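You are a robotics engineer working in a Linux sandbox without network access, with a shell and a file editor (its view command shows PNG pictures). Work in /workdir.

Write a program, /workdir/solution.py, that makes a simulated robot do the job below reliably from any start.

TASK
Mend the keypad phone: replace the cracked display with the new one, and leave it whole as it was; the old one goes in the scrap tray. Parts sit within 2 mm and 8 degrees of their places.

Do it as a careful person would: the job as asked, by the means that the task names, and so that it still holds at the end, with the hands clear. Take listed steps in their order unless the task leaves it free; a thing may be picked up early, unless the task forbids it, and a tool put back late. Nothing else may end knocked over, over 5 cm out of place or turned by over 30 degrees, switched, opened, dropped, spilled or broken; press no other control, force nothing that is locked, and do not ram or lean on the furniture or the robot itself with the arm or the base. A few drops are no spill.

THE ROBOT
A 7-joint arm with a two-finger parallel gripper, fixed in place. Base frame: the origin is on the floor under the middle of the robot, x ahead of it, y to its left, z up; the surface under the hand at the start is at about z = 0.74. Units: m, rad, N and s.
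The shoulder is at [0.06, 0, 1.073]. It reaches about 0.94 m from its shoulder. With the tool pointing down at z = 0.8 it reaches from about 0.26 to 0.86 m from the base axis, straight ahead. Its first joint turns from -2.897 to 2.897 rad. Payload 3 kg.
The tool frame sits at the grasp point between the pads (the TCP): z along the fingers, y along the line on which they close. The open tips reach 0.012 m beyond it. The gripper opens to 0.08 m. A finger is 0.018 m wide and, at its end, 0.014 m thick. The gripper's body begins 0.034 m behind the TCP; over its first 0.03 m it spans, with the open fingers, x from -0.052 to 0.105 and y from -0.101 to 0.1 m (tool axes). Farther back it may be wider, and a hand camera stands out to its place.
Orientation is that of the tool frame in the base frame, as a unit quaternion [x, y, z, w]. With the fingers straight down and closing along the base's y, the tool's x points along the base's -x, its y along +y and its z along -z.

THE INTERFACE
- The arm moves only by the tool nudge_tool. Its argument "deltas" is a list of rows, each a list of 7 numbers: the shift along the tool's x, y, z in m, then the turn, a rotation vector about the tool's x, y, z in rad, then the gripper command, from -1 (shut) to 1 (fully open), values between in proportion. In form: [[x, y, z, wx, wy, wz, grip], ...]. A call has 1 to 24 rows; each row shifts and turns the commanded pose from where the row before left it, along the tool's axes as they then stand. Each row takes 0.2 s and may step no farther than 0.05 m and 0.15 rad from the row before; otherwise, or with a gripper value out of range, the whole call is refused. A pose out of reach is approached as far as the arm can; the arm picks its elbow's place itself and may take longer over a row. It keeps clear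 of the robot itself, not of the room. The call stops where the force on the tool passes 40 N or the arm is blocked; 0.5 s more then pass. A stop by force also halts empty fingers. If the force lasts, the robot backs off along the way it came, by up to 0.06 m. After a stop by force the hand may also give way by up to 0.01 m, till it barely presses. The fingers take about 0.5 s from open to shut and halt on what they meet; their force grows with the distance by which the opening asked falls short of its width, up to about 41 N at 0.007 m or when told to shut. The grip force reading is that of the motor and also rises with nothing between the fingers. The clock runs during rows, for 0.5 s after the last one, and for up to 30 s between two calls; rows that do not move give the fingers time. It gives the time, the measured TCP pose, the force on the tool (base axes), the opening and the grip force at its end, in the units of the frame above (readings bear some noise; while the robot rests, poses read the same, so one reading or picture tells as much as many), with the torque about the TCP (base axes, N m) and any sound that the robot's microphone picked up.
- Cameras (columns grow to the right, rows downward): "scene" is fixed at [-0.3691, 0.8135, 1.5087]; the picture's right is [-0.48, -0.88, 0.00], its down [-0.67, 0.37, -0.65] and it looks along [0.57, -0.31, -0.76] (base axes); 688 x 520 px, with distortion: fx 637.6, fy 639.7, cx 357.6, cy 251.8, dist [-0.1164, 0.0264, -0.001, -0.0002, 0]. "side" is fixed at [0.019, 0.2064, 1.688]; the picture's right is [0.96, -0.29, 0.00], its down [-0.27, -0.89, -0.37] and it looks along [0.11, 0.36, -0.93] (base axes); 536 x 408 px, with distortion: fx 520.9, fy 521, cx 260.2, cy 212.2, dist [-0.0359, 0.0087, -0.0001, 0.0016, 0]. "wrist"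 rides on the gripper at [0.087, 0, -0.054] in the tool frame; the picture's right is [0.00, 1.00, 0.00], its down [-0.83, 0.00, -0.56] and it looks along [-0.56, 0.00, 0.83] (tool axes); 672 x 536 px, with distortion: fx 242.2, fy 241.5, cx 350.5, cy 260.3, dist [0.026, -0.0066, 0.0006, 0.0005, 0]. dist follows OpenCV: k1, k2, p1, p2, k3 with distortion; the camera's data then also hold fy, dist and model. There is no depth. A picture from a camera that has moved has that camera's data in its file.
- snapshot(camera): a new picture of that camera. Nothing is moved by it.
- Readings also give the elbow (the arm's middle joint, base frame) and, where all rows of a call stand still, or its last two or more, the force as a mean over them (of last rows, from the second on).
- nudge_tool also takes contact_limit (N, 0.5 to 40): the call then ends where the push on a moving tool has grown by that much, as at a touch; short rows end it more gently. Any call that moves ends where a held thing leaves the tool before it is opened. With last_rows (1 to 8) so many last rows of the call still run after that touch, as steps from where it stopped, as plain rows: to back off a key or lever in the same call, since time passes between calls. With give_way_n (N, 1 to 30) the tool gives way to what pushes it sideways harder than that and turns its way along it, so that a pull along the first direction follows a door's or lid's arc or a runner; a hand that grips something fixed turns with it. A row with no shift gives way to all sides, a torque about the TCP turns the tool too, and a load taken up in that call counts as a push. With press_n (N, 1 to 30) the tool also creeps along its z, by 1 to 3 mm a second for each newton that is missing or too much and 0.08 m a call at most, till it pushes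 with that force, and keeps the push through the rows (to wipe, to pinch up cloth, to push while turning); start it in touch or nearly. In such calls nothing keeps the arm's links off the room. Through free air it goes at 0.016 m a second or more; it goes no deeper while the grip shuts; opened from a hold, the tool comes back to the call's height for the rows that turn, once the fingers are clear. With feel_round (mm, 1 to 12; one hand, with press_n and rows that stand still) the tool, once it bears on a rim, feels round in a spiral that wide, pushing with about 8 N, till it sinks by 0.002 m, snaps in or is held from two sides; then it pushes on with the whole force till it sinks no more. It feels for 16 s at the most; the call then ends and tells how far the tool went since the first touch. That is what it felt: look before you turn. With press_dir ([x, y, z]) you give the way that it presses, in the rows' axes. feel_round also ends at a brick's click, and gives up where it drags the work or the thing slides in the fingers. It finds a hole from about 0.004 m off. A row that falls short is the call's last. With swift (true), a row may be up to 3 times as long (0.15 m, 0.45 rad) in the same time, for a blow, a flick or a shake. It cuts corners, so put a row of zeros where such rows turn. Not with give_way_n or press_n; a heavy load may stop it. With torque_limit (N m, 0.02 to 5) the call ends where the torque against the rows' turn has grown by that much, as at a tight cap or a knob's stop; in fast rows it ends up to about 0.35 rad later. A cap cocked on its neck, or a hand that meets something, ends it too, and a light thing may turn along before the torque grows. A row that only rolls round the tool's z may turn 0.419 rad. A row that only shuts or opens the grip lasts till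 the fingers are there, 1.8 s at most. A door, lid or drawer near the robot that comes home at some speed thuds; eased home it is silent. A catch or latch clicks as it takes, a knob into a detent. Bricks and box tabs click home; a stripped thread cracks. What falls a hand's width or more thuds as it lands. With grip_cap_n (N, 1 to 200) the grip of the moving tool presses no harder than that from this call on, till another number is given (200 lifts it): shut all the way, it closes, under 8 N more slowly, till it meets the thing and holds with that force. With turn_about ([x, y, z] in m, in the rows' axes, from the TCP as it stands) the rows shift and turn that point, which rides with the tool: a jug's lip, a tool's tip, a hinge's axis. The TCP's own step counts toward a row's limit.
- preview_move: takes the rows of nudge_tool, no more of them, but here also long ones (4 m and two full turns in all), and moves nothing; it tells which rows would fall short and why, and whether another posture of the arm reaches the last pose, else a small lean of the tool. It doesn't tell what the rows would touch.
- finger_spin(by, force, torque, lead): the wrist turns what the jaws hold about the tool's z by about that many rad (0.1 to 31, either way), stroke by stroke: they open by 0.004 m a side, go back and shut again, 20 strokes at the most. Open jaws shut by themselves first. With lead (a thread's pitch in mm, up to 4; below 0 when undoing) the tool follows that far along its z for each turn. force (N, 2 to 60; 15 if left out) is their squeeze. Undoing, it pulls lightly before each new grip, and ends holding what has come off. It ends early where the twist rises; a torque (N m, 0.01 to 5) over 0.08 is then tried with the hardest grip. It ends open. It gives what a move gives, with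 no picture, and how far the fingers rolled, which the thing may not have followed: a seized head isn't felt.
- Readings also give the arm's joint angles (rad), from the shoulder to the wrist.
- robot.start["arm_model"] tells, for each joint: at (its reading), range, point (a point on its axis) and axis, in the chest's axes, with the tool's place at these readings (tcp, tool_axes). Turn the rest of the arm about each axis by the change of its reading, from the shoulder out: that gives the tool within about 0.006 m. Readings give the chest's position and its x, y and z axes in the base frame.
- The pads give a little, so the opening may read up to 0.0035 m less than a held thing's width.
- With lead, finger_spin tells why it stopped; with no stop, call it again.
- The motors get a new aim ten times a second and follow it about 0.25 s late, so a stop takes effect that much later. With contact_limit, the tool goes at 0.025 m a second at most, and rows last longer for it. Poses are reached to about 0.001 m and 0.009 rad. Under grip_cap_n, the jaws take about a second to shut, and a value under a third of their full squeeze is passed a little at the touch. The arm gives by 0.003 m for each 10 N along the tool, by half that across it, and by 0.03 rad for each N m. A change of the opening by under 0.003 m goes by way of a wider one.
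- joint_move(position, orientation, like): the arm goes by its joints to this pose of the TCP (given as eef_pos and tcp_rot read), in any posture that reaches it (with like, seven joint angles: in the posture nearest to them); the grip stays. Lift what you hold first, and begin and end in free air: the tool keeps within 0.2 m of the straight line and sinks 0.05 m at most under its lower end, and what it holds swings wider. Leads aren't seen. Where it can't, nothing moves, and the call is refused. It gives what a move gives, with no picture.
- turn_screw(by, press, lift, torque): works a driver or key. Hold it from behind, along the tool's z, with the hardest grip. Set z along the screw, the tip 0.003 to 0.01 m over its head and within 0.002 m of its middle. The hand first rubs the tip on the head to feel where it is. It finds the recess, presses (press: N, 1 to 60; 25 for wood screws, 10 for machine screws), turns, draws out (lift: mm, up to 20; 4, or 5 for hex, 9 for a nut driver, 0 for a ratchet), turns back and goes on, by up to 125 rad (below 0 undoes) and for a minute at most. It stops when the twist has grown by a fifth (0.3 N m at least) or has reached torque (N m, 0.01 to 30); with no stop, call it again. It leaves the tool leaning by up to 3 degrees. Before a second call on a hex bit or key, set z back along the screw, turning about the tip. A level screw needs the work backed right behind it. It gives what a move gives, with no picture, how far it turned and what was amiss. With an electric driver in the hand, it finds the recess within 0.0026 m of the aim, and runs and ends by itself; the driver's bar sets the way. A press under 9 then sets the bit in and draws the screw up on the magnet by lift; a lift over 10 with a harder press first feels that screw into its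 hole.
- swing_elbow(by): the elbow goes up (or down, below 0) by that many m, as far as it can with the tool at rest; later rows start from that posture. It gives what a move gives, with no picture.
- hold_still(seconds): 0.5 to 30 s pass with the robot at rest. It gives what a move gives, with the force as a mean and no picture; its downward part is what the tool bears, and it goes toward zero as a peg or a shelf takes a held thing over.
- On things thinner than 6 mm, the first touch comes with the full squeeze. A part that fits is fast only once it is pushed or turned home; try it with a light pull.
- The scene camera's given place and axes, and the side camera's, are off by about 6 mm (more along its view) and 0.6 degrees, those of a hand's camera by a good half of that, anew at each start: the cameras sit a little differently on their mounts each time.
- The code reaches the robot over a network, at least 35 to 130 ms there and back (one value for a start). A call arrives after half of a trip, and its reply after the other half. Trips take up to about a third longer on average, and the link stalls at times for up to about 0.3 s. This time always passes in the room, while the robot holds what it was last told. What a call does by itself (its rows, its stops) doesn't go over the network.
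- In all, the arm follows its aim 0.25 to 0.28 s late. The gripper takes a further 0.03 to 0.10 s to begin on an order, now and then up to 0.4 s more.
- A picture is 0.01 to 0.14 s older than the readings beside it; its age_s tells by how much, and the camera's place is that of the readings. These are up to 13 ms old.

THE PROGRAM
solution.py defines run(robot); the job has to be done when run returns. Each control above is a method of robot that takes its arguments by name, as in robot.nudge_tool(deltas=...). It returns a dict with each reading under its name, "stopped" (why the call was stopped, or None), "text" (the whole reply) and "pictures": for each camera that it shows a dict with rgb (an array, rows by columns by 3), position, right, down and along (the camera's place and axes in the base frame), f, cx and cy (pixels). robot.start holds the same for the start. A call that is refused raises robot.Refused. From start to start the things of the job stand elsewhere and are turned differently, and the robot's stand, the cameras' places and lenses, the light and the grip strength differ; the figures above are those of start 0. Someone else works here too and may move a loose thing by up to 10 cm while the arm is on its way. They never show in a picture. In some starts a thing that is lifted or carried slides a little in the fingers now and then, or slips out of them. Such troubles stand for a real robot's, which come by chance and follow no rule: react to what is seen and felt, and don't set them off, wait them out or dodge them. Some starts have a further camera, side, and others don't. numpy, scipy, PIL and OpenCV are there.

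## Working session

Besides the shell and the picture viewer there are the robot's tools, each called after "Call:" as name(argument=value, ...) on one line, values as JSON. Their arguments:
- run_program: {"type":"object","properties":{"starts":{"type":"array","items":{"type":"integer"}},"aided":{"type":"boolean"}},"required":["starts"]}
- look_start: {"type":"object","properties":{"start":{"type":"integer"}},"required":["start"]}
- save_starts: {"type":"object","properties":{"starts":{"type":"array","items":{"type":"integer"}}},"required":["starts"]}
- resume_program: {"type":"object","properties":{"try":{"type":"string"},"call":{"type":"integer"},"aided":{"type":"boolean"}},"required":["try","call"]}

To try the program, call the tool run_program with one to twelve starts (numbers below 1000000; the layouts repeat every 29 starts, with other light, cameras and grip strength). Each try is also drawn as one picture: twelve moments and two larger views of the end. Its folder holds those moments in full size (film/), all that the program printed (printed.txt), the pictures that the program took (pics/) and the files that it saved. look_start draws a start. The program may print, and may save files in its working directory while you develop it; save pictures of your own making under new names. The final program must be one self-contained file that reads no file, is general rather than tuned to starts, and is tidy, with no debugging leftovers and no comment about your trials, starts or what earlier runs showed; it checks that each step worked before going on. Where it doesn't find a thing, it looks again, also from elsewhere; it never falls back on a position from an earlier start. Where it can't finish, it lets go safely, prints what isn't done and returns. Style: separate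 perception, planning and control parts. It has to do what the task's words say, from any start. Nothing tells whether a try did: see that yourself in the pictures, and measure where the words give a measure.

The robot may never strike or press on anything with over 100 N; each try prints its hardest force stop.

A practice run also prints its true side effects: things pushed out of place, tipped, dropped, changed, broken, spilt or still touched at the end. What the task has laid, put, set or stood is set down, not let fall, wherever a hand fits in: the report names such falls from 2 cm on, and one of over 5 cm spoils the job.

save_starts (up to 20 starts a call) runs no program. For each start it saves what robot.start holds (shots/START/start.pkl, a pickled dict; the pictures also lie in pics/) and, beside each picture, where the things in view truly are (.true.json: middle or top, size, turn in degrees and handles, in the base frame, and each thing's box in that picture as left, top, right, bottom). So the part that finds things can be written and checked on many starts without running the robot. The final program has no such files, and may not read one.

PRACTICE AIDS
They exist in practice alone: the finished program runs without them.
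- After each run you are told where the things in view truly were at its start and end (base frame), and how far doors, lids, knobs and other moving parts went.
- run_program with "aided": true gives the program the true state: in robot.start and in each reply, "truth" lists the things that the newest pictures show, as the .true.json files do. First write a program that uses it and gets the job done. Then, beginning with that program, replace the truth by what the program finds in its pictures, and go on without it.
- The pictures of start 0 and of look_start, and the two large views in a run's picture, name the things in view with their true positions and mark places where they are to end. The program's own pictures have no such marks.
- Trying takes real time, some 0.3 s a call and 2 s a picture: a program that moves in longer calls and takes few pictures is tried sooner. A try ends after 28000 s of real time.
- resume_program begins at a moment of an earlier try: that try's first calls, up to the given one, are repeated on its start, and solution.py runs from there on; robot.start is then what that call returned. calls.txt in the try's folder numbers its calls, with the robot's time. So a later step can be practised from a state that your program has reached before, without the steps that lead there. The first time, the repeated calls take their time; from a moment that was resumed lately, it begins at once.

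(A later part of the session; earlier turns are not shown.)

```bash
cd /workdir; cat src/a_geom.py src/b_models.py src/c_fit.py
```

```text
import re

import cv2
import numpy as np
from scipy.ndimage import gaussian_filter1d
from scipy.spatial.transform import Rotation

MM = 1e-3
DEG = np.pi / 180


# ------------------------------------------------------------------ geometry

def pose(shift=(0, 0, 0), turn=(0, 0, 0)):
    """A 4 x 4 transform from a shift and a rotation vector."""
    T = np.eye(4)
    T[:3, :3] = cv2.Rodrigues(np.array(turn, float))[0]
    T[:3, 3] = shift
    return T


def level(x, y, z, yaw):
    return pose((x, y, z), (0, 0, yaw))


def about(point, turn):
    """A rotation about a point."""
    return pose(point, turn) @ pose(-np.asarray(point, float))


def inverse(T):
    return np.linalg.inv(T)


def apply(T, points):
    return np.asarray(points) @ T[:3, :3].T + T[:3, 3]


def turn_of(T):
    return Rotation.from_matrix(T[:3, :3]).as_rotvec()


def yaw_of(T):
    return np.arctan2(T[1, 0] - T[0, 1], T[0, 0] + T[1, 1])


def tilt_of(T):
    return np.arccos(np.clip(T[2, 2], -1, 1))


def wrap(angle):
    return (angle + np.pi) % (2 * np.pi) - np.pi


def step_between(A, B):
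    """The shift and the turn, in A's axes, that lead from pose A to pose B."""
    D = inverse(A) @ B
    return np.r_[D[:3, 3], turn_of(D)]


def blend(A, B, share):
    """The pose that lies this share of the way from A to B."""
    return A @ pose(*np.split(share * step_between(A, B), 2))


# -------------------------------------------------- perception: shape models
# Sizes are in mm. The phone's parts are all drawn in the phone's frame (origin
# on the middle of the board, y towards the display), so a part that sits in
# its place has the phone's pose.

BRIGHT, DARK, ANY = (1, 1, 1), (-1, -1, -1), (0, 0, 0)
RED, GREEN, BLUE = (2, -1, -1), (-1, 2, -1), (-1, 0, 1)
YELLOW, ORANGE = (1, 1, -2), (1, -0.2, -1.6)


def edge_points(xy, outward, top, foot, hue):
    """Rows of x, y, top, foot, outward normal, and the hue that the inside has more of."""
    hue = np.array(hue, float) / max(np.linalg.norm(hue), 1e-9)
    n = len(xy)
    return np.c_[xy * MM, np.full(n, top * MM), np.full(n, foot * MM), outward, np.tile(hue, (n, 1))]


def slab(x0, x1, y0, y1, top, foot, hue, corner=1.0, gap=2.0, sides='NESW', hole=False):
    """The outline of a block (or of a hole), less its corners."""
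    rows = []
    xs = np.linspace(x0 + corner, x1 - corner, max(2, round((x1 - x0 - 2 * corner) / gap) + 1))
    ys = np.linspace(y0 + corner, y1 - corner, max(2, round((y1 - y0 - 2 * corner) / gap) + 1))
    lines = dict(N=(xs, y1, (0, 1)), S=(xs, y0, (0, -1)), E=(x1, ys, (1, 0)), W=(x0, ys, (-1, 0)))
    for side in sides:
        x, y, normal = lines[side]
        xy = np.stack(np.broadcast_arrays(x, y), 1)
        rows.append(edge_points(xy, np.tile(normal, (len(xy), 1)) * (-1 if hole else 1), top, foot, hue))
    return np.vstack(rows)


def disc(x, y, radius, top, foot, hue, count=8):
    angle = np.arange(count) * 2 * np.pi / count
    outward = np.c_[np.cos(angle), np.sin(angle)]
    return edge_points(radius * outward + (x, y), outward, top, foot, hue)


EDGES = dict(
    cover=[
        slab(-25, 25, -58, 58, 7.3, 1.8, RED, corner=8, gap=3),
        slab(-16.4, 16.4, 4.6, 41.4, 8, 7.4, RED, corner=2, gap=3, hole=True),
        slab(-18.7, 18.7, -51.2, -4.9, 8, 7.8, RED, corner=2, gap=3, hole=True)],
    keypad=[
        slab(-17.8, -11.1, -17.3, -5.8, 8.4, 6, GREEN, corner=1.5, gap=1.5),
        slab(11.1, 17.8, -17.3, -5.8, 8.4, 6, RED, corner=1.5, gap=1.5),
        slab(-17.8, 17.8, -50.2, -19.5, 8.4, 5.3, DARK, corner=2, sides='S'),
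        slab(-20, 20, -51.6, -3, 5.2, 0.8, ANY, corner=2, sides='S')],
    rocker=[
        slab(-7.4, 7.4, -17.4, -5.7, 9.9, 9.9, BRIGHT, corner=2.5, gap=1.5),
        slab(-3.3, 3.3, -13.8, -9.2, 9.9, 9.9, DARK, corner=1, gap=1)],
    frame=[
        slab(-19.7, 19.7, -1.2, 44.7, 5.2, 5.2, ANY, corner=1.5, sides='ESW'),
        slab(-19.7, -11, -1.2, 44.7, 5.2, 5.2, ANY, corner=1.5, sides='N'),
        slab(11, 19.7, -1.2, 44.7, 5.2, 5.2, ANY, corner=1.5, sides='N'),
        slab(-16.3, 16.3, 1.5, 41.2, 5.2, 5.2, ANY, corner=1.5, hole=True),
        slab(-7, 7, -5.15, -1.2, 1, 0.8, ANY, sides='S', gap=1),
        slab(-19.7, -7, -1.2, 44.7, 5.2, 2, ANY, corner=1.5, sides='S'),
        slab(7, 19.7, -1.2, 44.7, 5.2, 2, ANY, corner=1.5, sides='S')],
    speaker=[
        slab(-5.7, 5.7, 46.8, 52.1, 6.4, 6.4, (1.3, 1, 0.2), gap=1)],
    display=[
        slab(-18, 18, 0.5, 42.5, 4.2, 0.3, ANY, corner=1.5, gap=3),
        slab(-16.3, 16.3, 5.4, 41, 4.2, 4.2, DARK, corner=1.5),
        slab(-9.9, 9.9, 1.1, 4.1, 4.2, 4.2, ORANGE, gap=1.5)],
    board=[disc(x, y, 2.25, 0.2, 0.2, BRIGHT) for y in (-23, -31, -39, -47) for x in (-12.5, 0, 12.5)]
    + [disc(x, -11.5, 2, 0.2, 0.2, BRIGHT) for x in (-14, 0, 14)],
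    rest=[
        slab(-75, 75, -130, 130, 4, 4, BLUE, corner=4, gap=8)],
    tray=[
        slab(-54.7, 54.7, -49.7, 49.7, 22, 3, YELLOW, corner=10, gap=5)],
)


# ------------------------------------------------ perception: pictures, fits

class Picture:
    """A camera's picture. For the hand's camera, `tool` is the tool's pose and `place` rides on it."""

    def __init__(self, shot, tool=None, mount=None, opening=0.0):
        self.rgb = np.asarray(shot['rgb'], np.float32)
        self.focal = np.array([shot['f'], shot.get('fy', shot['f'])])
        self.middle = np.array([shot['cx'], shot['cy']])
        self.dist = np.array(shot.get('dist', np.zeros(5)), float)
        self.tool, self.mount, self.opening = tool, mount, opening
        self.given = camera_pose(shot)

    @property
    def place(self):
        return self.given if self.tool is None else self.tool @ self.mount.pose

    def project(self, points, place=None):
        place = self.place if place is None else place
        q = (points - place[:3, 3]) @ place[:3, :3]
        depth = np.maximum(q[..., 2], 1e-4)
        x, y = q[..., 0] / depth, q[..., 1] / depth
        r2 = np.minimum(x * x + y * y, 3.5)
        k1, k2, p1, p2, k3 = self.dist
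        k = 1 + r2 * (k1 + r2 * (k2 + r2 * k3))
        u = x * k + 2 * p1 * x * y + p2 * (r2 + 2 * x * x)
        v = y * k + p1 * (r2 + 2 * y * y) + 2 * p2 * x * y
        return np.stack([u, v], -1) * self.focal + self.middle

    def sees(self, points, margin=4):
        """Which points are in the picture and not behind the gripper."""
        uv = self.project(points)
        size = np.array(self.rgb.shape[1::-1])
        seen = np.all((uv > margin) & (uv < size - 1 - margin), -1)
        if self.tool is None:
            return seen
        eye = self.mount.pose[:3, 3]
        ray = apply(inverse(self.tool), points) - eye
        seen &= -ray[..., 0] < BODY_SLOPE * ray[..., 2]
        ray[..., 1] = np.abs(ray[..., 1])
        ray[np.abs(ray) < 1e-9] = 1e-9
        for low, high in FINGER_BOXES:
            offset = np.array([0, self.opening / 2, 0]) - eye * (1, 0, 1)
            a, b = (low + offset) / ray, (high + offset) / ray
            enter, leave = np.minimum(a, b).max(-1), np.maximum(a, b).min(-1)
            seen &= ~((enter < leave) & (enter < 1))
        return seen

    def slopes(self, blur):
        smooth = cv2.GaussianBlur(self.rgb, (0, 0), blur)
        return cv2.Sobel(smooth, -1, 1, 0) / 8, cv2.Sobel(smooth, -1, 0, 1) / 8


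def sample(image, uv):
    uv = uv.astype(np.float32)
    return cv2.remap(image, uv[..., 0], uv[..., 1], cv2.INTER_LINEAR)


BODY_SLOPE = np.tan(70 * DEG)
FINGER_BOXES = np.array([[(-10, -0.5, -12), (10, 15, 12.5)], [(-13, 2, -45), (13, 60, -3)]]) * MM


def camera_pose(shot):
    T = np.eye(4)
    T[:3, :3] = Rotation.from_matrix(np.array([shot['right'], shot['down'], shot['along']]).T).as_matrix()
    T[:3, 3] = shot['position']
    return T


class Mount:
    """The place of the hand's camera on the tool."""

    def __init__(self, start):
        tool = pose(start['eef_pos'], Rotation.from_quat(start['tcp_rot']).as_rotvec())
        self.given = inverse(tool) @ camera_pose(start['pictures']['wrist'])
        self.pose = self.given.copy()

    def tool_of(self, shot, position):
        """The tool's pose, with the fine orientation that comes with a picture."""
        T = camera_pose(shot) @ inverse(self.given)
        T[:3, 3] = position
        return T


class Body:
    """An edge model at a pose. `slack` is how far the pose may be off: three shifts, three turns."""

    def __init__(self, edges, T, slack):
        self.edges, self.pose, self.slack = edges, T.copy(), np.array(slack, float)
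        self.centre = np.r_[(edges[:, :2].min(0) + edges[:, :2].max(0)) / 2, edges[:, 2].mean()]
        self.match = 0.0
        self.seen = 0.0

    @property
    def middle(self):
        return apply(self.pose, self.centre)

    def moved(self, step):
        return self.pose @ pose(step[:3]) @ about(self.centre, step[3:])

    def outline(self, picture, T=None):
        """The visible outline points (own frame), their pixels, outward normals there, and row numbers."""
        T = self.pose if T is None else T
        e = self.edges
        eye = apply(inverse(T), picture.place[:3, 3])
        facing = np.sum((eye[:2] - e[:, :2]) * e[:, 4:6], 1) > 0
        points = np.c_[e[:, :2], np.where(facing, e[:, 3], e[:, 2])]
        rows = np.flatnonzero(picture.sees(apply(T, points)))
        points = points[rows]
        along = np.c_[-e[rows, 5], e[rows, 4], np.zeros(len(rows))]
        uv = picture.project(apply(T, points))
        tangent = picture.project(apply(T, points + 0.2 * MM * along)) - uv
        tangent /= np.maximum(np.linalg.norm(tangent, axis=1, keepdims=True), 1e-9)
        return points, uv, np.c_[-tangent[:, 1], tangent[:, 0]], rows


def contrast(change, hue):
    """How well an outward change of colour fits an edge whose inside has more of this hue."""
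    known = np.any(hue != 0, -1)
    return np.where(known, -np.sum(change * hue, -1), 0.7 * np.linalg.norm(change, axis=-1))


def find_edges(picture, uv, normal, hue, reach):
    """Along each normal, the offset (px) and strength of the best edge within reach."""
    step = 0.5
    s = np.arange(-reach - 2.5, reach + 2.6, step)
    line = uv[:, None] + s[None, :, None] * normal[:, None]
    tangent = np.c_[normal[:, 1], -normal[:, 0]][:, None]
    profile = sum(sample(picture.rgb, line + k * tangent) for k in (-0.8, 0, 0.8)) / 3
    change = gaussian_filter1d(profile, 1.2, axis=1, order=1) / step
    score = contrast(change, hue[:, None])
    inner = score[:, 1:-1]
    peak = (inner >= score[:, :-2]) & (inner > score[:, 2:]) & (np.abs(s[1:-1]) <= reach)
    liking = np.where(peak, np.sqrt(np.maximum(inner, 0)), 0) * np.exp(-0.5 * (s[1:-1] / reach) ** 2)
    i, k = np.arange(len(uv)), liking.argmax(1) + 1
    a, b, c = score[i, k - 1], score[i, k], score[i, k + 1]
    offset = s[k] + step * 0.5 * (c - a) / np.maximum(2 * b - a - c, 1e-6)
    return np.clip(offset, -reach, reach), np.where(liking.max(1) > 0, b, 0)


def search(body, pictures, shifts, turns=((0, 0, 0),), blur=0.8):
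    """Moves the body by the shift and the turn at which most of its edges show."""
    shifts = np.asarray(shifts, float)
    best = (-1, body.pose)
    slopes = [p.slopes(blur) for p in pictures]
    for turn in turns:
        T = body.moved((0, 0, 0, *turn))
        score = np.zeros(len(shifts))
        for picture, (du, dv) in zip(pictures, slopes):
            points, _, normal, rows = body.outline(picture, T)
            if len(rows):
                uv = picture.project(apply(T, points)[None] + (shifts @ body.pose[:3, :3].T)[:, None])
                change = sample(du, uv) * normal[:, :1] + sample(dv, uv) * normal[:, 1:]
                score += np.tanh(np.maximum(contrast(change, body.edges[rows, 6:]), 0) * blur / 15).sum(1)
        if score.max() > best[0]:
            best = (score.max(), pose(body.pose[:3, :3] @ shifts[score.argmax()]) @ T)
    body.pose = best[1]


def grid(x=0.0, y=0.0, z=0.0, step=0.5 * MM):
    """Shifts that cover plus and minus these ranges."""
    axes = [np.arange(-round(r / step), round(r / step) + 1) * step for r in (x, y, z)]
    return np.stack(np.meshgrid(*axes), -1).reshape(-1, 3)


def fan(axis, span, step):
    """Turns about one axis that cover plus and minus this span."""
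    return np.outer(np.arange(-round(span / step), round(span / step) + 1) * step, np.eye(3)[axis])


def plan_view(picture, T, x, y, z):
    """The picture as seen from above on the plane z of frame T, and where it shows that plane."""
    points = apply(T, np.stack(np.broadcast_arrays(x[None], y[:, None], z), -1))
    return sample(picture.rgb, picture.project(points)), picture.sees(points)


def printed_edges(pictures, T, x0, x1, y0, y1, z, step=0.15):
    """Edge rows for the bright print on a level face whose pose is known (mm)."""
    x, y = np.arange(x0, x1, step), np.arange(y0, y1, step)
    views = [plan_view(p, T, x * MM, y * MM, z * MM) for p in pictures]
    grey = sum(rgb.mean(2) * seen for rgb, seen in views) / np.maximum(sum(seen for _, seen in views), 1)
    gy, gx = np.gradient(cv2.GaussianBlur(grey, (0, 0), 1.0))
    size = np.hypot(gx, gy)
    unit = 2000 / size.max()
    ridge = cv2.Canny((gx * unit).astype(np.int16), (gy * unit).astype(np.int16), 900, 900, L2gradient=True)
    j, i = np.nonzero(ridge)
    order = np.argsort(-size[j, i])
    keep = order[np.unique(np.c_[j, i][order] // 8, axis=0, return_index=True)[1]]
    j, i = j[keep], i[keep]
    return edge_points(np.c_[x[i], y[j]], -np.c_[gx[j, i], gy[j, i]] / size[j, i, None], z, z, BRIGHT)


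def fit(bodies, pictures, reaches=(4, 3, 2, 2), mount_slack=None):
    """Moves the bodies (and, with mount_slack, the camera's mount) till their edges meet the pictures'."""
    mount = pictures[0].mount
    slack = np.concatenate([b.slack for b in bodies] + [np.zeros(6) if mount_slack is None else mount_slack])
    free = np.flatnonzero(slack > 0)
    total = np.zeros(len(slack))
    for reach in reaches:
        marks = []
        for picture in pictures:
            for index, body in enumerate(bodies):
                points, uv, normal, rows = body.outline(picture)
                if len(rows):
                    offset, strength = find_edges(picture, uv, normal, body.edges[rows, 6:], reach)
                    weight = np.clip((strength - 2.0) / 6.0, 0, 1)
                    marks.append((picture, index, points, uv + offset[:, None] * normal, normal, weight))
        if not marks:
            return

        def misses(x):
            poses = [b.moved(x[6 * i:6 * i + 6]) for i, b in enumerate(bodies)]
            eye = pose(x[-6:-3], x[-3:])
            return np.concatenate([
                np.sum((p.project(apply(poses[i], points), p.place @ eye) - found) * normal, 1)
                for p, i, points, found, normal, _ in marks])

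        x = np.zeros(len(slack))
        first = misses(x)
        J = np.stack([(misses(np.eye(len(x))[k] * 1e-5) - first) / 1e-5 for k in free], 1)
        trust = np.concatenate([m[5] for m in marks])
        prior = 1 / slack[free] ** 2
        for scale in np.geomspace(reach, max(0.35, reach / 6), 6):
            w = trust / (1 + ((first + J @ x[free]) / scale) ** 2) ** 2 / EDGE_NOISE ** 2
            x[free] = -np.linalg.solve(J.T @ (J * w[:, None]) + np.diag(prior), J.T @ (w * first) + prior * total[free])
        total += x
        for i, body in enumerate(bodies):
            body.pose = body.moved(x[6 * i:6 * i + 6])
        if mount_slack is not None:
            mount.pose = mount.pose @ pose(x[-6:-3], x[-3:])
    good = (np.abs(first + J @ x[free]) < 0.8) & (trust > 0.15)
    owner = np.concatenate([np.full(len(m[2]), m[1]) for m in marks])
    for i, body in enumerate(bodies):
        count = np.sum(owner == i)
        body.match = good[owner == i].sum() / max(count, 1)
        body.seen = count / len(body.edges) / len(pictures)


EDGE_NOISE = 1.0
```

```bash
cd /workdir; cat src/d_find.py src/f_plan.py
```

```text
# ------------------------------------------------- perception: finding things

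TABLE = 0.74
REST_TOP, PEDESTAL_TOP, TRAY_FLOOR, BOARD_TOP = 0.005, 0.013, 0.004, 0.03
BOARD = TABLE + BOARD_TOP
REST_BESIDE_PHONE = pose((-0.155, -0.015, -BOARD_TOP))
BENCH = ((-0.3, 0.4), (-0.25, 0.17))


def tint(rgb, hue, low, high):
    """From 0 to 1, how much of this hue the pixels have."""
    return np.clip((rgb @ np.float32(hue) / (rgb.sum(-1) + 30) - low) / (high - low), 0, 1)


def find_phone(picture, middle=(0.2, 0.0), span=1.0, step=0.008):
    """A score up to 1 and the rough pose of a red phone that has the blue work rest on its left."""
    axis = np.arange(-span, span, step)
    maps = []
    for z, hue, low, high in ((TABLE + REST_TOP, BLUE, 0.15, 0.28), (BOARD + 0.007, RED, 0.2, 0.5)):
        rgb, seen = plan_view(picture, pose((*middle, 0)), axis, axis, z)
        maps.append(np.float32(tint(rgb, hue, low, high) * seen))
    reach = np.arange(-round(0.32 / step), round(0.32 / step) + 1) * step
    dx, dy = np.meshgrid(reach, reach)

    def box(x, y, half_x, half_y):
        inside = np.clip((half_x - np.abs(x)) / step + 0.5, 0, 1) * np.clip((half_y - np.abs(y)) / step + 0.5, 0, 1)
        return np.float32(inside / inside.sum())

    best = (0.0, None)
    for yaw in np.arange(-np.pi, np.pi, 5 * DEG):
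        x, y = dx * np.cos(yaw) + dy * np.sin(yaw), dy * np.cos(yaw) - dx * np.sin(yaw)
        rest = box(x - REST_BESIDE_PHONE[0, 3], y - REST_BESIDE_PHONE[1, 3], 0.075, 0.13)
        blue, red = (cv2.filter2D(image, -1, kernel, borderType=cv2.BORDER_CONSTANT)
                     for image, kernel in zip(maps, (rest, box(x, y, 0.028, 0.06))))
        score = blue * np.sqrt(np.clip(red / 0.6, 0, 1))
        j, i = np.unravel_index(score.argmax(), score.shape)
        if score[j, i] > best[0]:
            best = (float(score[j, i]), level(middle[0] + axis[i], middle[1] + axis[j], BOARD, yaw))
    return best


def scan(edges, pictures, T, bounds, height, count=4):
    """The level poses at this height, within bounds of frame T, at which a shape's edges show best."""
    centre = (edges[:, :2].min(0) + edges[:, :2].max(0)) / 2
    points = edges[np.unique(np.linspace(0, len(edges) - 1, 70).astype(int))]
    offsets = points[:, :2] - centre
    radius = np.linalg.norm(offsets, axis=1).max()
    step = float(np.clip(radius / 18, 0.8 * MM, 2.5 * MM))
    pad = int(radius / step) + 2
    x, y = (np.arange(low - pad * step, high + pad * step, step) for low, high in bounds)
    hues, kinds = np.unique(np.float32(points[:, 6:]), axis=0, return_inverse=True)
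    ways = np.arange(16) * np.pi / 8
    response = np.zeros((len(hues), len(ways), len(y), len(x)), np.float32)
    views = np.zeros((len(y), len(x)), np.float32)
    for picture in pictures:
        rgb, seen = plan_view(picture, T, x, y, height + np.median(edges[:, 2]) - T[2, 3])
        rgb = cv2.GaussianBlur(rgb, (0, 0), 0.6)
        gx, gy = cv2.Sobel(rgb, -1, 1, 0) / 8, cv2.Sobel(rgb, -1, 0, 1) / 8
        views += seen
        for k, way in enumerate(ways):
            across = gx * np.float32(np.cos(way)) + gy * np.float32(np.sin(way))
            along = np.linalg.norm(gy * np.float32(np.cos(way)) - gx * np.float32(np.sin(way)), axis=-1)
            for h, hue in enumerate(hues):
                strength = np.tanh(np.maximum(contrast(across, hue) - 0.5 * along, 0) / 10) * seen
                response[h, k] += cv2.dilate(np.float32(strength), np.ones((2, 2)), anchor=(k // 8, k // 8))
    response /= np.maximum(views, 1.5)
    best = np.zeros((len(y) - 2 * pad, len(x) - 2 * pad), np.float32)
    best_yaw = np.zeros_like(best)
    for yaw in np.linspace(-np.pi, np.pi, 4 * int(radius / step) + 4, endpoint=False):
        cells = np.rint(offsets @ level(0, 0, 0, yaw)[:2, :2].T / step).astype(int) + pad
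        bins = np.rint((np.arctan2(points[:, 5], points[:, 4]) + yaw) / ways[1]).astype(int) % len(ways)
        score = np.zeros_like(best)
        for (i, j), h, k in zip(cells, kinds.ravel(), bins):
            score += response[h, k, j:j + best.shape[0], i:i + best.shape[1]]
        best_yaw[score > best] = yaw
        best = np.maximum(best, score)
    found = []
    for _ in range(count):
        j, i = np.unravel_index(best.argmax(), best.shape)
        found.append(T @ level(x[i + pad], y[j + pad], height - T[2, 3], best_yaw[j, i]) @ pose((*-centre, 0)))
        cv2.circle(best, (int(i), int(j)), max(3, pad // 4), 0, -1)
    return found


def crack_level(pictures, T):
    """How much fine bright line work a display's glass shows."""
    x, y = np.arange(-13, 13, 0.3) * MM, np.arange(9, 38, 0.3) * MM
    levels = []
    for picture in pictures:
        rgb, seen = plan_view(picture, T, x, y, 4.2 * MM)
        grey = rgb.mean(2)
        lines = cv2.morphologyEx(cv2.GaussianBlur(grey, (0, 0), 1), cv2.MORPH_TOPHAT, np.ones((9, 9)))
        if seen.mean() > 0.5:
            levels.append(np.percentile(lines[seen], 90))
    return max(levels, default=0.0)


class Vision:
    """Works out poses from the pictures of the hand's camera."""

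    def __init__(self, start):
        self.mount = Mount(start)
        self.shapes = {name: np.vstack(rows) for name, rows in EDGES.items()}
        self.shapes['phone'] = np.vstack([self.shapes['cover'], self.shapes['rocker']])

    def picture(self, camera, shot, reading):
        if camera != 'wrist':
            return Picture(shot)
        return Picture(shot, self.mount.tool_of(shot, reading['eef_pos']), self.mount, reading['opening'])

    def place_phone(self, picture, rough):
        """The phone's pose to a few mm, from one picture from above; None if it is not there."""
        score, T = find_phone(picture, rough[:2, 3], span=0.4, step=0.005)
        if score < 0.5:
            return None
        phone = Body(self.shapes['phone'], T, (0.005, 0.005, 0.003, 0, 0, 0.05))
        search(phone, [picture], grid(0.012, 0.012, step=MM), fan(2, 6 * DEG, DEG), blur=1.2)
        fit([phone], [picture], reaches=(3, 2, 2))
        return phone.pose if phone.match > 0.5 else None

    def calibrate(self, pictures, rough, height_slack):
        """Fits the camera's mount, the phone and the work rest together; learns the print of the keys."""
        self.mount.pose = self.mount.given.copy()
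        phone = Body(self.shapes['phone'], rough, (0.01, 0.01, height_slack, 0.001, 0.001, 0.05))
        rest = Body(self.shapes['rest'], rough @ REST_BESIDE_PHONE, (0.01, 0.01, 0.005, 0.001, 0.001, 0.05))
        fit([phone, rest], pictures, (12, 8, 6, 4, 3, 2, 2), mount_slack=[0.005] * 3 + [0.01] * 3)
        if phone.match < 0.7 or rest.match < 0.4:
            return None
        digits = printed_edges(pictures, phone.pose, -17, 17, -50, -20, 8.7)
        self.shapes['keypad'] = np.vstack(EDGES['keypad'] + [digits])
        return [level(*body.pose[:3, 3], yaw_of(body.pose)) for body in (phone, rest)]

    def locate(self, shape, pictures, guess):
        """The shape fitted to close pictures, starting near a guess."""
        trials = []
        for shifts, turns in ((grid(1.5 * MM, 2 * MM), fan(2, 0, 1)),
                              (grid(6 * MM, 6 * MM, 3 * MM, step=MM), fan(2, 12 * DEG, 3 * DEG))):
            body = Body(self.shapes[shape], guess, (0.003, 0.003, 0.002, 0.08, 0.08, 0.08))
            search(body, pictures, shifts, turns)
            fit([body], pictures, reaches=(3, 2, 2))
            trials.append(body)
            if body.match > 0.85:
                break
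        return max(trials, key=lambda body: body.match)

    def locate_flat(self, shape, pictures, T):
        """The pose refined for a shape that is known to lie level at this height."""
        body = Body(self.shapes[shape], T, (0.001, 0.001, 0, 0, 0, 0.02))
        fit([body], pictures, reaches=(2, 2))
        return body.pose

    def locate_held(self, shape, picture, hold):
        """The shape fitted between the fingers, where it can only have slid along the pads or turned on them."""
        trials = []
        for shifts, turns, give in ((grid(0, 1.5 * MM), fan(0, 0, 1), 0.15 * MM),
                                    (grid(0, 10 * MM, 4 * MM), fan(0, 21 * DEG, 3 * DEG), 0.6 * MM)):
            body = Body(self.shapes[shape], picture.tool @ hold, (0.0005, 0.002, give, 0.03, 0.03, 0.02))
            search(body, [picture], shifts, turns, blur=0.7)
            fit([body], [picture], reaches=(3, 2, 2))
            trials.append(body)
            if body.match > 0.6:
                break
        return max(trials, key=lambda body: body.match)

    def candidates(self, shape, pictures, phone, heights):
        """Poses on the bench at which the shape may lie, the likeliest first."""
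        bodies = []
        for height in heights:
            for T in scan(self.shapes[shape], pictures, phone, BENCH, height):
                bodies.append(Body(self.shapes[shape], T, (0.005, 0.005, 0.005, 0.08, 0.08, 0.15)))
                fit(bodies[-1:], pictures)
        kept = []
        for body in sorted(bodies, key=lambda body: -body.match):
            if body.match > 0.45 and all(np.linalg.norm(body.middle - other.middle) > 0.008 for other in kept):
                kept.append(body)
        return kept


# ------------------------------------------------------------------ planning

DOWN = np.array([[0, -1, 0, 0], [-1, 0, 0, 0], [0, 0, -1, 0], [0, 0, 0, 1.0]])
SHOULDER = np.array([0.06, 0.0, 1.073])
WRIST_REACH = 0.708
FINGERTIP = 12.35 * MM
CARRY_FOOT = BOARD + 0.016
LOOK_HEIGHT = BOARD + 0.045


class Part:
    """How a part is held and seated; sizes in mm, in the phone's frame.

    box: width, length, y of the middle, foot. grip: y of the fingers, height of their tips, height of
    what stands under them at the seat. tuck: points to the corner that goes in first, and tells how far
    from its place that corner is lowered. aside: where its middle is laid on the work rest. latches:
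    for a part that fits over its seat and latches, how many latches of the phone then hold.
    """

    def __init__(self, shape, box, grip, tuck, aside, squeeze=20, press=6, latches=0):
        self.shape, self.squeeze, self.press, self.latches = shape, squeeze, press, latches
        self.tuck = np.array([*tuck, 0]) * MM
        self.width, self.length = box[0] * MM, box[1] * MM
        self.middle = np.array([0, box[2], box[3]]) * MM
        self.grip = pose((0, grip[0] * MM, grip[1] * MM + FINGERTIP)) @ DOWN
        self.rib = grip[2] * MM
        self.aside = pose(np.multiply(aside, (MM, MM, 1)) - self.middle)

    def corner_at(self, sx, sy):
        return self.middle + (sx * self.width / 2, sy * self.length / 2, 0)

    def corners(self, T):
        return apply(T, [self.corner_at(sx, sy) for sx in (-1, 1) for sy in (-1, 1)])

    def lowest(self, T):
        return self.corners(T)[:, 2].min()

    def offset(self, A, B):
        """The shift of the middle and the turn that lead from pose A to pose B, in A's axes."""
        D = inverse(A) @ B
        return apply(D, self.middle) - self.middle, turn_of(D)

    def lying(self, T, height):
        """The pose laid flat, with the part's foot at this height."""
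        return level(*apply(T, self.middle)[:2], height, yaw_of(T)) @ pose(-self.middle)

    def resting(self, T, table):
        """A seen pose laid flat on the surface of the bench that it all but lies on; None if there is none."""
        foot = apply(T, self.middle)[2]
        tops = table + np.array([0, REST_TOP, PEDESTAL_TOP, BOARD_TOP])
        nearest = min(np.r_[tops, tops + self.middle[2]], key=lambda height: abs(height - foot))
        return self.lying(T, nearest) if abs(nearest - foot) < 1.1 * MM and tilt_of(T) < 2.5 * DEG else None

    def finger_room(self, hold):
        """How far the fingertips stay over the phone when the part, held so, is in its seat."""
        tips = [(x, side * self.width / 2, FINGERTIP) for x in (-0.008, 0.008) for side in (-1, 1)]
        return apply(inverse(hold), tips)[:, 2].min() - self.rib


DISPLAY = Part('display', (36, 42, 21.5, 0), (21.5, 1.85, 1.2), (1.5, 1.5), (-40, 15, PEDESTAL_TOP))
PARTS = {
    'cover': Part('cover', (50, 116, 0, 0), (0, 1.55, 0), (1, 1), (35, 55, PEDESTAL_TOP), 35, 12, latches=2),
    'keypad': Part('keypad', (40, 48.8, -27.5, 0), (-27.5, 2.85, 1.8), (1.5, -0.6), (-40, 92, PEDESTAL_TOP)),
    'rocker': Part('rocker', (14.8, 11.7, -11.5, 5), (-11.5, 8.9, 8.3), (1, -1), (35, -60, PEDESTAL_TOP), 10, 3),
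    'frame': Part('frame', (39.4, 46, 22, 0), (22, 1.55, 0), (1.5, 1.5), (0, -95, REST_TOP), 20, 12, latches=1),
    'speaker': Part('speaker', (16, 8, 49.5, 2), (55.5, 3.6, 1.9), (1, -1), (-40, -60, PEDESTAL_TOP), 10, 3),
    'old display': DISPLAY,
    'new display': DISPLAY,
}
RIDERS = {'keypad': 'rocker', 'frame': 'speaker'}


def raised(T, by):
    return pose((0, 0, by)) @ T


def at_height(T, z):
    return raised(T, z - T[2, 3])


def bearing(position):
    return np.arctan2(position[1] - SHOULDER[1], position[0] - SHOULDER[0])


def heading_of(tool):
    """Where the hand's camera points, counted from the way to the robot, within the wrist's range."""
    return wrap(np.arctan2(tool[1, 0], tool[0, 0]) - bearing(tool[:3, 3]) - 1.25 * np.pi) + 0.25 * np.pi


def tool_at(position, heading, lean=0.0):
    """The tool pointing down with this heading, its wrist leant towards the robot."""
    return level(*position, bearing(position)) @ pose(turn=(0, -lean, 0)) @ level(0, 0, 0, heading - np.pi / 2) @ DOWN


def lean_needed(position):
    """The least lean at which the arm reaches this position."""
    out, up = np.linalg.norm(position[:2] - SHOULDER[:2]), position[2] - SHOULDER[2]
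    for lean in np.arange(0, 0.7, 0.01):
        s, c = np.sin(lean), np.cos(lean)
        if np.hypot(out - 0.207 * s - 0.088 * c, up + 0.207 * c - 0.088 * s) <= WRIST_REACH:
            break
    return lean


def within_reach(tool, limit=0.775):
    out = tool[:2, 3] - SHOULDER[:2]
    return pose((*out * min(0.0, limit / np.linalg.norm(out) - 1), 0)) @ tool


def route(start, goal, floor):
    """Waypoints from start to goal that cross no lower than the floor, and turn the wrist within easy
    reach and the way it can go."""
    first, last = (at_height(T, max(T[2, 3], floor)) for T in (start, goal))
    inner = [tool_at(within_reach(T)[:3, 3], heading_of(T)) for T in (first, last)]
    swing = abs(heading_of(last) - heading_of(first))
    points = [first] if start[2, 3] < floor - MM else []
    if swing > 0.7 and lean_needed(first[:3, 3]) > 0:
        points.append(inner[0])
    if swing > 2.5:
        points.append(tool_at((inner[0][:3, 3] + inner[1][:3, 3]) / 2, (heading_of(first) + heading_of(last)) / 2))
    if swing > 0.7 and lean_needed(last[:3, 3]) > 0:
        points.append(inner[1])
    return points + ([last] if goal[2, 3] < floor - MM else []) + [goal]


def search_views():
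    """Poses high over the places where a bench may stand."""
    return [tool_at(SHOULDER + (0.42 * np.cos(way), 0.42 * np.sin(way), 0.03), 0.0) for way in (0.8, 1.6, 0, -0.8, -1.6)]


def first_view(phone):
    return within_reach(phone @ pose((-0.05, -0.07, 0.17)) @ DOWN)


def calibration_views(phone, eye):
    """Poses from which the camera (at `eye` on the tool) looks at the phone from many sides."""
    target, views = apply(phone, (-0.005, -0.01, 0)), []
    for heading, lean in ((-1.0, 0.35), (-0.6, 0), (0.3, 0), (0.9, 0.35), (1.5, 0), (2.2, 0), (2.3, 0.5)):
        tool = tool_at(target + (0, 0, 0.088), heading, lean)
        camera = tool @ eye
        spot = camera[:3, 3] + camera[:3, 2] * (target[2] - camera[2, 3]) / camera[2, 2]
        views.append(within_reach(pose(target - spot) @ tool))
    return views


def overviews(phone):
    """Sets of poses that each show the whole bench."""
    sets = [[(-0.16, -0.1, 0.12, 0), (0.02, -0.1, 0.12, 0), (0.19, -0.1, 0.12, 0)],
            [(-0.12, -0.02, 0.15, -0.7), (-0.1, -0.03, 0.15, 0.7), (0.13, -0.03, 0.15, -0.7), (0.15, -0.02, 0.15, 0.7)]]
    return [[within_reach(phone @ level(*view) @ DOWN) for view in views] for views in sets]


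def close_views(part, T):
    """Two poses just over a part, from which it shows between the fingers."""
    grip = T @ part.grip
    position = np.r_[grip[:2, 3], max(LOOK_HEIGHT, grip[2, 3] + 0.03)]
    if lean_needed(position) > 0:
        return [tool_at(position, np.pi + turn, lean_needed(position)) for turn in (-0.35, 0.2)]
    heading = np.clip(heading_of(grip), -1.3, 2.6)
    return [within_reach(tool_at(position, heading + turn) @ pose((-0.012, 0, 0))) for turn in (-0.5, 0.5)]


def tray_view(tray):
    return within_reach(tool_at(apply(tray, (0, 0, 0.11)), 0.0))


def in_tray(tray, points, margin):
    return np.all(np.abs(apply(inverse(tray), points)[..., :2]) <= np.array([0.052, 0.047]) - margin)


def over_tray(tray, part, hold, phone):
    """The tool's pose at which the held part meets the tray's floor, leaning only if the tray is far off."""
    middle = apply(tray, (0, 0, TRAY_FLOOR + 0.016))
    inward = level(0, 0, 0, bearing(middle))[:3, 0] * -MM
    outline = np.array([(sx * x, sy * y, 0.01) for sx in (-1, 1) for sy in (-1, 1)
                        for x, y in ((0.009, part.width / 2 + 0.019), (part.length / 2, part.width / 2))])
    plans = []
    for shift in range(0, 26, 2):
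        position = middle + shift * inward
        lean = lean_needed(position)
        tool = tool_at(position, np.pi, lean) if lean > 0 else level(*position, yaw_of(phone)) @ DOWN
        if shift == 0 or in_tray(tray, apply(tool, outline), 0.005):
            plans.append((lean, shift, tool))
    tool = min(plans, key=lambda plan: plan[:2])[2]
    return raised(tool, tray[2, 3] + TRAY_FLOOR - part.lowest(tool @ hold))


def tuck_poses(part, seat, side):
    """The part's poses for seating it: one corner low and clear of the seat's walls, pushed against
    them, laid flat, and home."""
    sx, sy, _ = np.sign(part.tuck) * (side, 1, 0)
    inward = part.tuck * (side, 1, 0) * (-1 if part.latches else 1)
    tilt = about(part.corner_at(sx, sy), (-sy * min(2, 0.12 / part.length) * DEG, sx * 2 * DEG, 0))
    clear, pushed = seat @ pose(-inward), seat @ pose(np.sign(inward) * 0.8 * MM)
    return clear @ tilt, pushed @ tilt, pushed, seat
```

```bash
cd /workdir; cat src/g_arm.py src/h_hand.py
```

```text
# ------------------------------------------------------------ control: the arm

STIFFNESS = np.array([6700.0, 6700.0, 3300.0])


class Mishap(Exception):
    """A step went wrong and can be tried again."""


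class Stuck(Exception):
    """The job cannot go on."""


class Arm:
    """Moves the tool. Rows are steps from the commanded pose, which is tracked here as `aim`."""

    def __init__(self, robot):
        self.robot, self.reading = robot, robot.start
        self.aim, self.doubt = self.pose, 0.5 * MM
        self.jaws = float(np.clip(self.opening / 0.04 - 1, -1, 1))
        self.latches, self.snapped = 0, False
        self.random = np.random.default_rng(0)

    @property
    def pose(self):
        return pose(self.reading['eef_pos'], Rotation.from_quat(self.reading['tcp_rot']).as_rotvec())

    @property
    def opening(self):
        return self.reading['opening']

    @property
    def force(self):
        return np.array(self.reading.get('mean force', self.reading['contact_force']))

    def send(self, rows, **options):
        """Runs the rows and listens for latches; tells whether the rows ran unstopped."""
        deltas = [[round(float(v), 7) for v in row] + [self.jaws] for row in rows]
        self.reading = self.robot.nudge_tool(deltas=deltas, **options)
        for sound in re.findall('snap|pop', str(self.reading.get('heard'))):
            self.snapped = sound == 'snap'
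            self.latches = max(0, self.latches + (1 if self.snapped else -1))
        return not self.reading['stopped']

    def move(self, *goals, step=0.04, turn=0.12, rest=1, **options):
        """Goes through the goals in straight lines; tells whether it got there unstopped."""
        path = [self.aim]
        for goal in goals:
            start = path[-1]
            shift, spin = np.linalg.norm(step_between(start, goal).reshape(2, 3), axis=1)
            count = int(max(1, np.ceil(shift / step), np.ceil(spin / turn)))
            path += [blend(start, goal, (i + 1) / count) for i in range(count)]
            self.doubt = np.hypot(self.doubt, 0.005 * shift)
        path += path[-1:] * rest
        pressing = 'press_n' in options
        for first in range(0, len(path) - 1, 24):
            leg = path[first:first + 25]
            self.aim = leg[-1].copy()
            if not self.send(list(map(step_between, leg, leg[1:])), **options) or not (pressing or self.on_course()):
                self.resync()
                return False
        if pressing:
            self.resync()
        elif rest and np.linalg.norm(self.force) < 2:
            self.learn()
        return True

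    def on_course(self):
        shift, spin = np.linalg.norm(step_between(self.aim, self.pose).reshape(2, 3), axis=1)
        return shift < 0.006 and spin < 0.04

    def learn(self):
        """Corrects the tracked aim by the measured pose, which scatters about it."""
        gain = self.doubt ** 2 / (self.doubt ** 2 + (0.6 * MM) ** 2)
        position = self.aim[:3, 3] + gain * (self.pose[:3, 3] - self.aim[:3, 3])
        self.aim = blend(self.aim, self.pose, 0.15)
        self.aim[:3, 3] = position
        self.doubt = max(self.doubt * np.sqrt(1 - gain), 0.25 * MM)

    def resync(self):
        """Works the aim out anew from the measured pose and the push that bends the arm."""
        if np.linalg.norm(turn_of(inverse(self.aim) @ self.pose)) > 0.025:
            self.aim = self.pose
        self.aim[:3, 3] = self.pose[:3, 3] - self.force / STIFFNESS
        self.doubt = 0.8 * MM

    def settle(self, goal, within, tries=30):
        """Each move lands a little differently: repeats it till the tool is within these bounds (tool axes)."""
        for attempt in range(tries):
            if np.all(np.abs((inverse(goal) @ self.pose)[:3, 3]) <= np.multiply(within, 1 + 0.03 * attempt)):
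                return True
            jitter = self.random.uniform(-1, 1, 6) * np.r_[np.multiply(within, 0.6), 0.002, 0.002, 0.001]
            self.move(goal @ pose(jitter[:3], jitter[3:]))
        return False

    def open(self, width):
        self.jaws = float(np.clip(width / 0.04 - 1, -1, 1))
        self.send([np.zeros(6)] * 3)

    def shut(self, force):
        self.jaws = -1.0
        self.send([np.zeros(6)] * 4, grip_cap_n=force)


# ----------------------------------------------------------- control: the hand

class Hand:
    """Takes, carries, lays down and seats parts. `hold` is the held part's pose in the tool's frame."""

    def __init__(self, arm):
        self.arm, self.part, self.hold = arm, None, None

    @property
    def held_pose(self):
        return self.arm.pose @ self.hold

    @property
    def holding(self):
        return self.part is not None and self.arm.opening > self.part.width - 0.004

    def move(self, *goals, **options):
        """A move with the part in the fingers; tells whether it got there unstopped."""
        arrived = self.arm.move(*goals, **options)
        if not self.holding:
            raise Mishap('it slipped out of the fingers')
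        return arrived

    def travel(self, goal, rest=1):
        """Goes to the goal over the top of all that is on the bench."""
        for _ in range(2):
            if self.part is None:
                arrived = self.arm.move(*route(self.arm.aim, goal, LOOK_HEIGHT - 0.005), rest=rest)
            else:
                floor = max(self.carry_height(tool) for tool in (self.arm.aim, goal))
                arrived = self.move(*route(self.arm.aim, goal, floor), step=0.025, rest=rest)
            if arrived:
                return
            if self.arm.reading['stopped']:
                break
        raise Mishap('the arm did not get to where it was sent')

    def carry_height(self, tool):
        return tool[2, 3] + CARRY_FOOT - self.part.lowest(tool @ self.hold)

    def hover(self, tool):
        """Carries the part to over where the tool would have this pose."""
        self.travel(at_height(tool, self.carry_height(tool)), rest=2)

    def feel(self, spot):
        """The height of the surface at this spot, felt with the shut fingers."""
        arm, tool = self.arm, raised(spot @ DOWN, FINGERTIP)
        arm.shut(10)
        self.travel(raised(tool, 0.006))
        arm.move(raised(tool, -0.004), step=0.001, contact_limit=1.5, rest=0)
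        arm.move(arm.aim, rest=6, press_n=2)
        height = arm.pose[2, 3] - FINGERTIP
        self.withdraw()
        arm.open(0.08)
        return height

    def grasp(self, part, T):
        """Shuts twice: the first time centres the part, which may tip it; the second takes it level."""
        arm, grip = self.arm, T @ part.grip
        arm.open(part.width + 0.006)
        self.travel(raised(grip, 0.012))
        if not arm.move(grip, step=0.003, contact_limit=4):
            raise Mishap('something is in the way of the fingers')
        arm.settle(grip, (1.2 * MM, 0.3 * MM, 0.4 * MM))
        arm.shut(4)
        arm.open(part.width + 0.004)
        for force in (4, part.squeeze):
            arm.shut(force)
            if not -2 * MM < arm.opening - part.width < 1.0 * MM:
                arm.open(part.width + 0.006)
                raise Mishap('the fingers did not close on its sides')
        miss = (inverse(arm.pose) @ grip)[:3, 3]
        self.part, self.hold = part, pose(miss * (1, 0, 1)) @ inverse(part.grip)

    def lift(self):
        self.move(raised(self.arm.aim, 0.006), step=0.001)
        self.move(at_height(self.arm.aim, max(self.carry_height(self.arm.aim), self.arm.aim[2, 3])), step=0.006, rest=2)

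    def lay(self, goal):
        """Lowers the tool to this pose or till the part touches, and lets go; gives the part's pose."""
        self.travel(raised(goal, 0.012))
        if self.move(raised(goal, 0.003), step=0.002, contact_limit=2):
            if self.move(raised(goal, -0.004), step=0.0007, contact_limit=2, rest=0):
                self.move(at_height(goal, TABLE + FINGERTIP - 0.002), step=0.001, contact_limit=2, rest=0)
        return self.release()

    def tuck(self, seat, side):
        """Seats the part by feel; tells whether it went down to its seat and, if it has to, latched."""
        arm, part = self.arm, self.part
        clear, pushed, flat, home = (T @ inverse(self.hold) for T in tuck_poses(part, seat, side))
        light = min(2.5, part.press / 2)
        self.travel(raised(clear, 0.008))
        self.move(raised(clear, 0.005))
        arm.settle(raised(clear, 0.005), (0.6 * MM, 0.6 * MM, MM))
        arm.snapped = False
        self.move(raised(clear, -0.003), step=0.0006, contact_limit=1.5, rest=0)
        self.move(arm.aim, rest=3, press_n=light)
        self.slide([pushed], light, step=0.0006, rest=3)
        self.slide([flat], light, turn=0.008, rest=4)
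        self.slide([home], part.press, step=0.0004, rest=6)
        if not self.is_down(seat):
            ring = [home @ pose((0.8 * MM * np.cos(a), 0.8 * MM * np.sin(a), 0), (0, 0, 0.01 * np.sin(2 * a)))
                    for a in np.arange(8) * np.pi / 4]
            self.slide(ring + [home], light, step=0.0005, rest=2)
            self.slide([home], part.press, rest=6)
        return self.is_down(seat)

    def slide(self, goals, push, **options):
        """Goes through the goals sideways while pressing down."""
        self.move(*(at_height(goal, self.arm.aim[2, 3]) for goal in goals), press_n=push, **options)

    def is_down(self, seat):
        return self.arm.snapped if self.part.latches else self.part.offset(seat, self.held_pose)[0][2] < 0.7 * MM

    def press_home(self, part, seat):
        """Presses on both long sides of a part that lies in its seat, with the fingertips."""
        arm, tool = self.arm, seat @ part.grip
        arm.open(part.width - 0.007)
        self.travel(raised(tool, 0.012))
        arm.move(tool, step=0.001, contact_limit=2, rest=0)
        arm.move(arm.aim, rest=8, press_n=part.press)
        arm.move(arm.aim, rest=5, press_n=2)
        self.withdraw()

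    def release(self):
        """Eases off, opens and rises; gives the pose at which the part was left."""
        arm, T = self.arm, self.held_pose
        if arm.force[2] > 3.5:
            arm.move(arm.aim, rest=5, press_n=2)
        arm.open(self.part.width + 0.006)
        self.part = None
        self.withdraw()
        return T

    def withdraw(self):
        self.arm.move(at_height(self.arm.aim, max(self.arm.aim[2, 3], LOOK_HEIGHT - 0.005)), step=0.012, rest=0)
```

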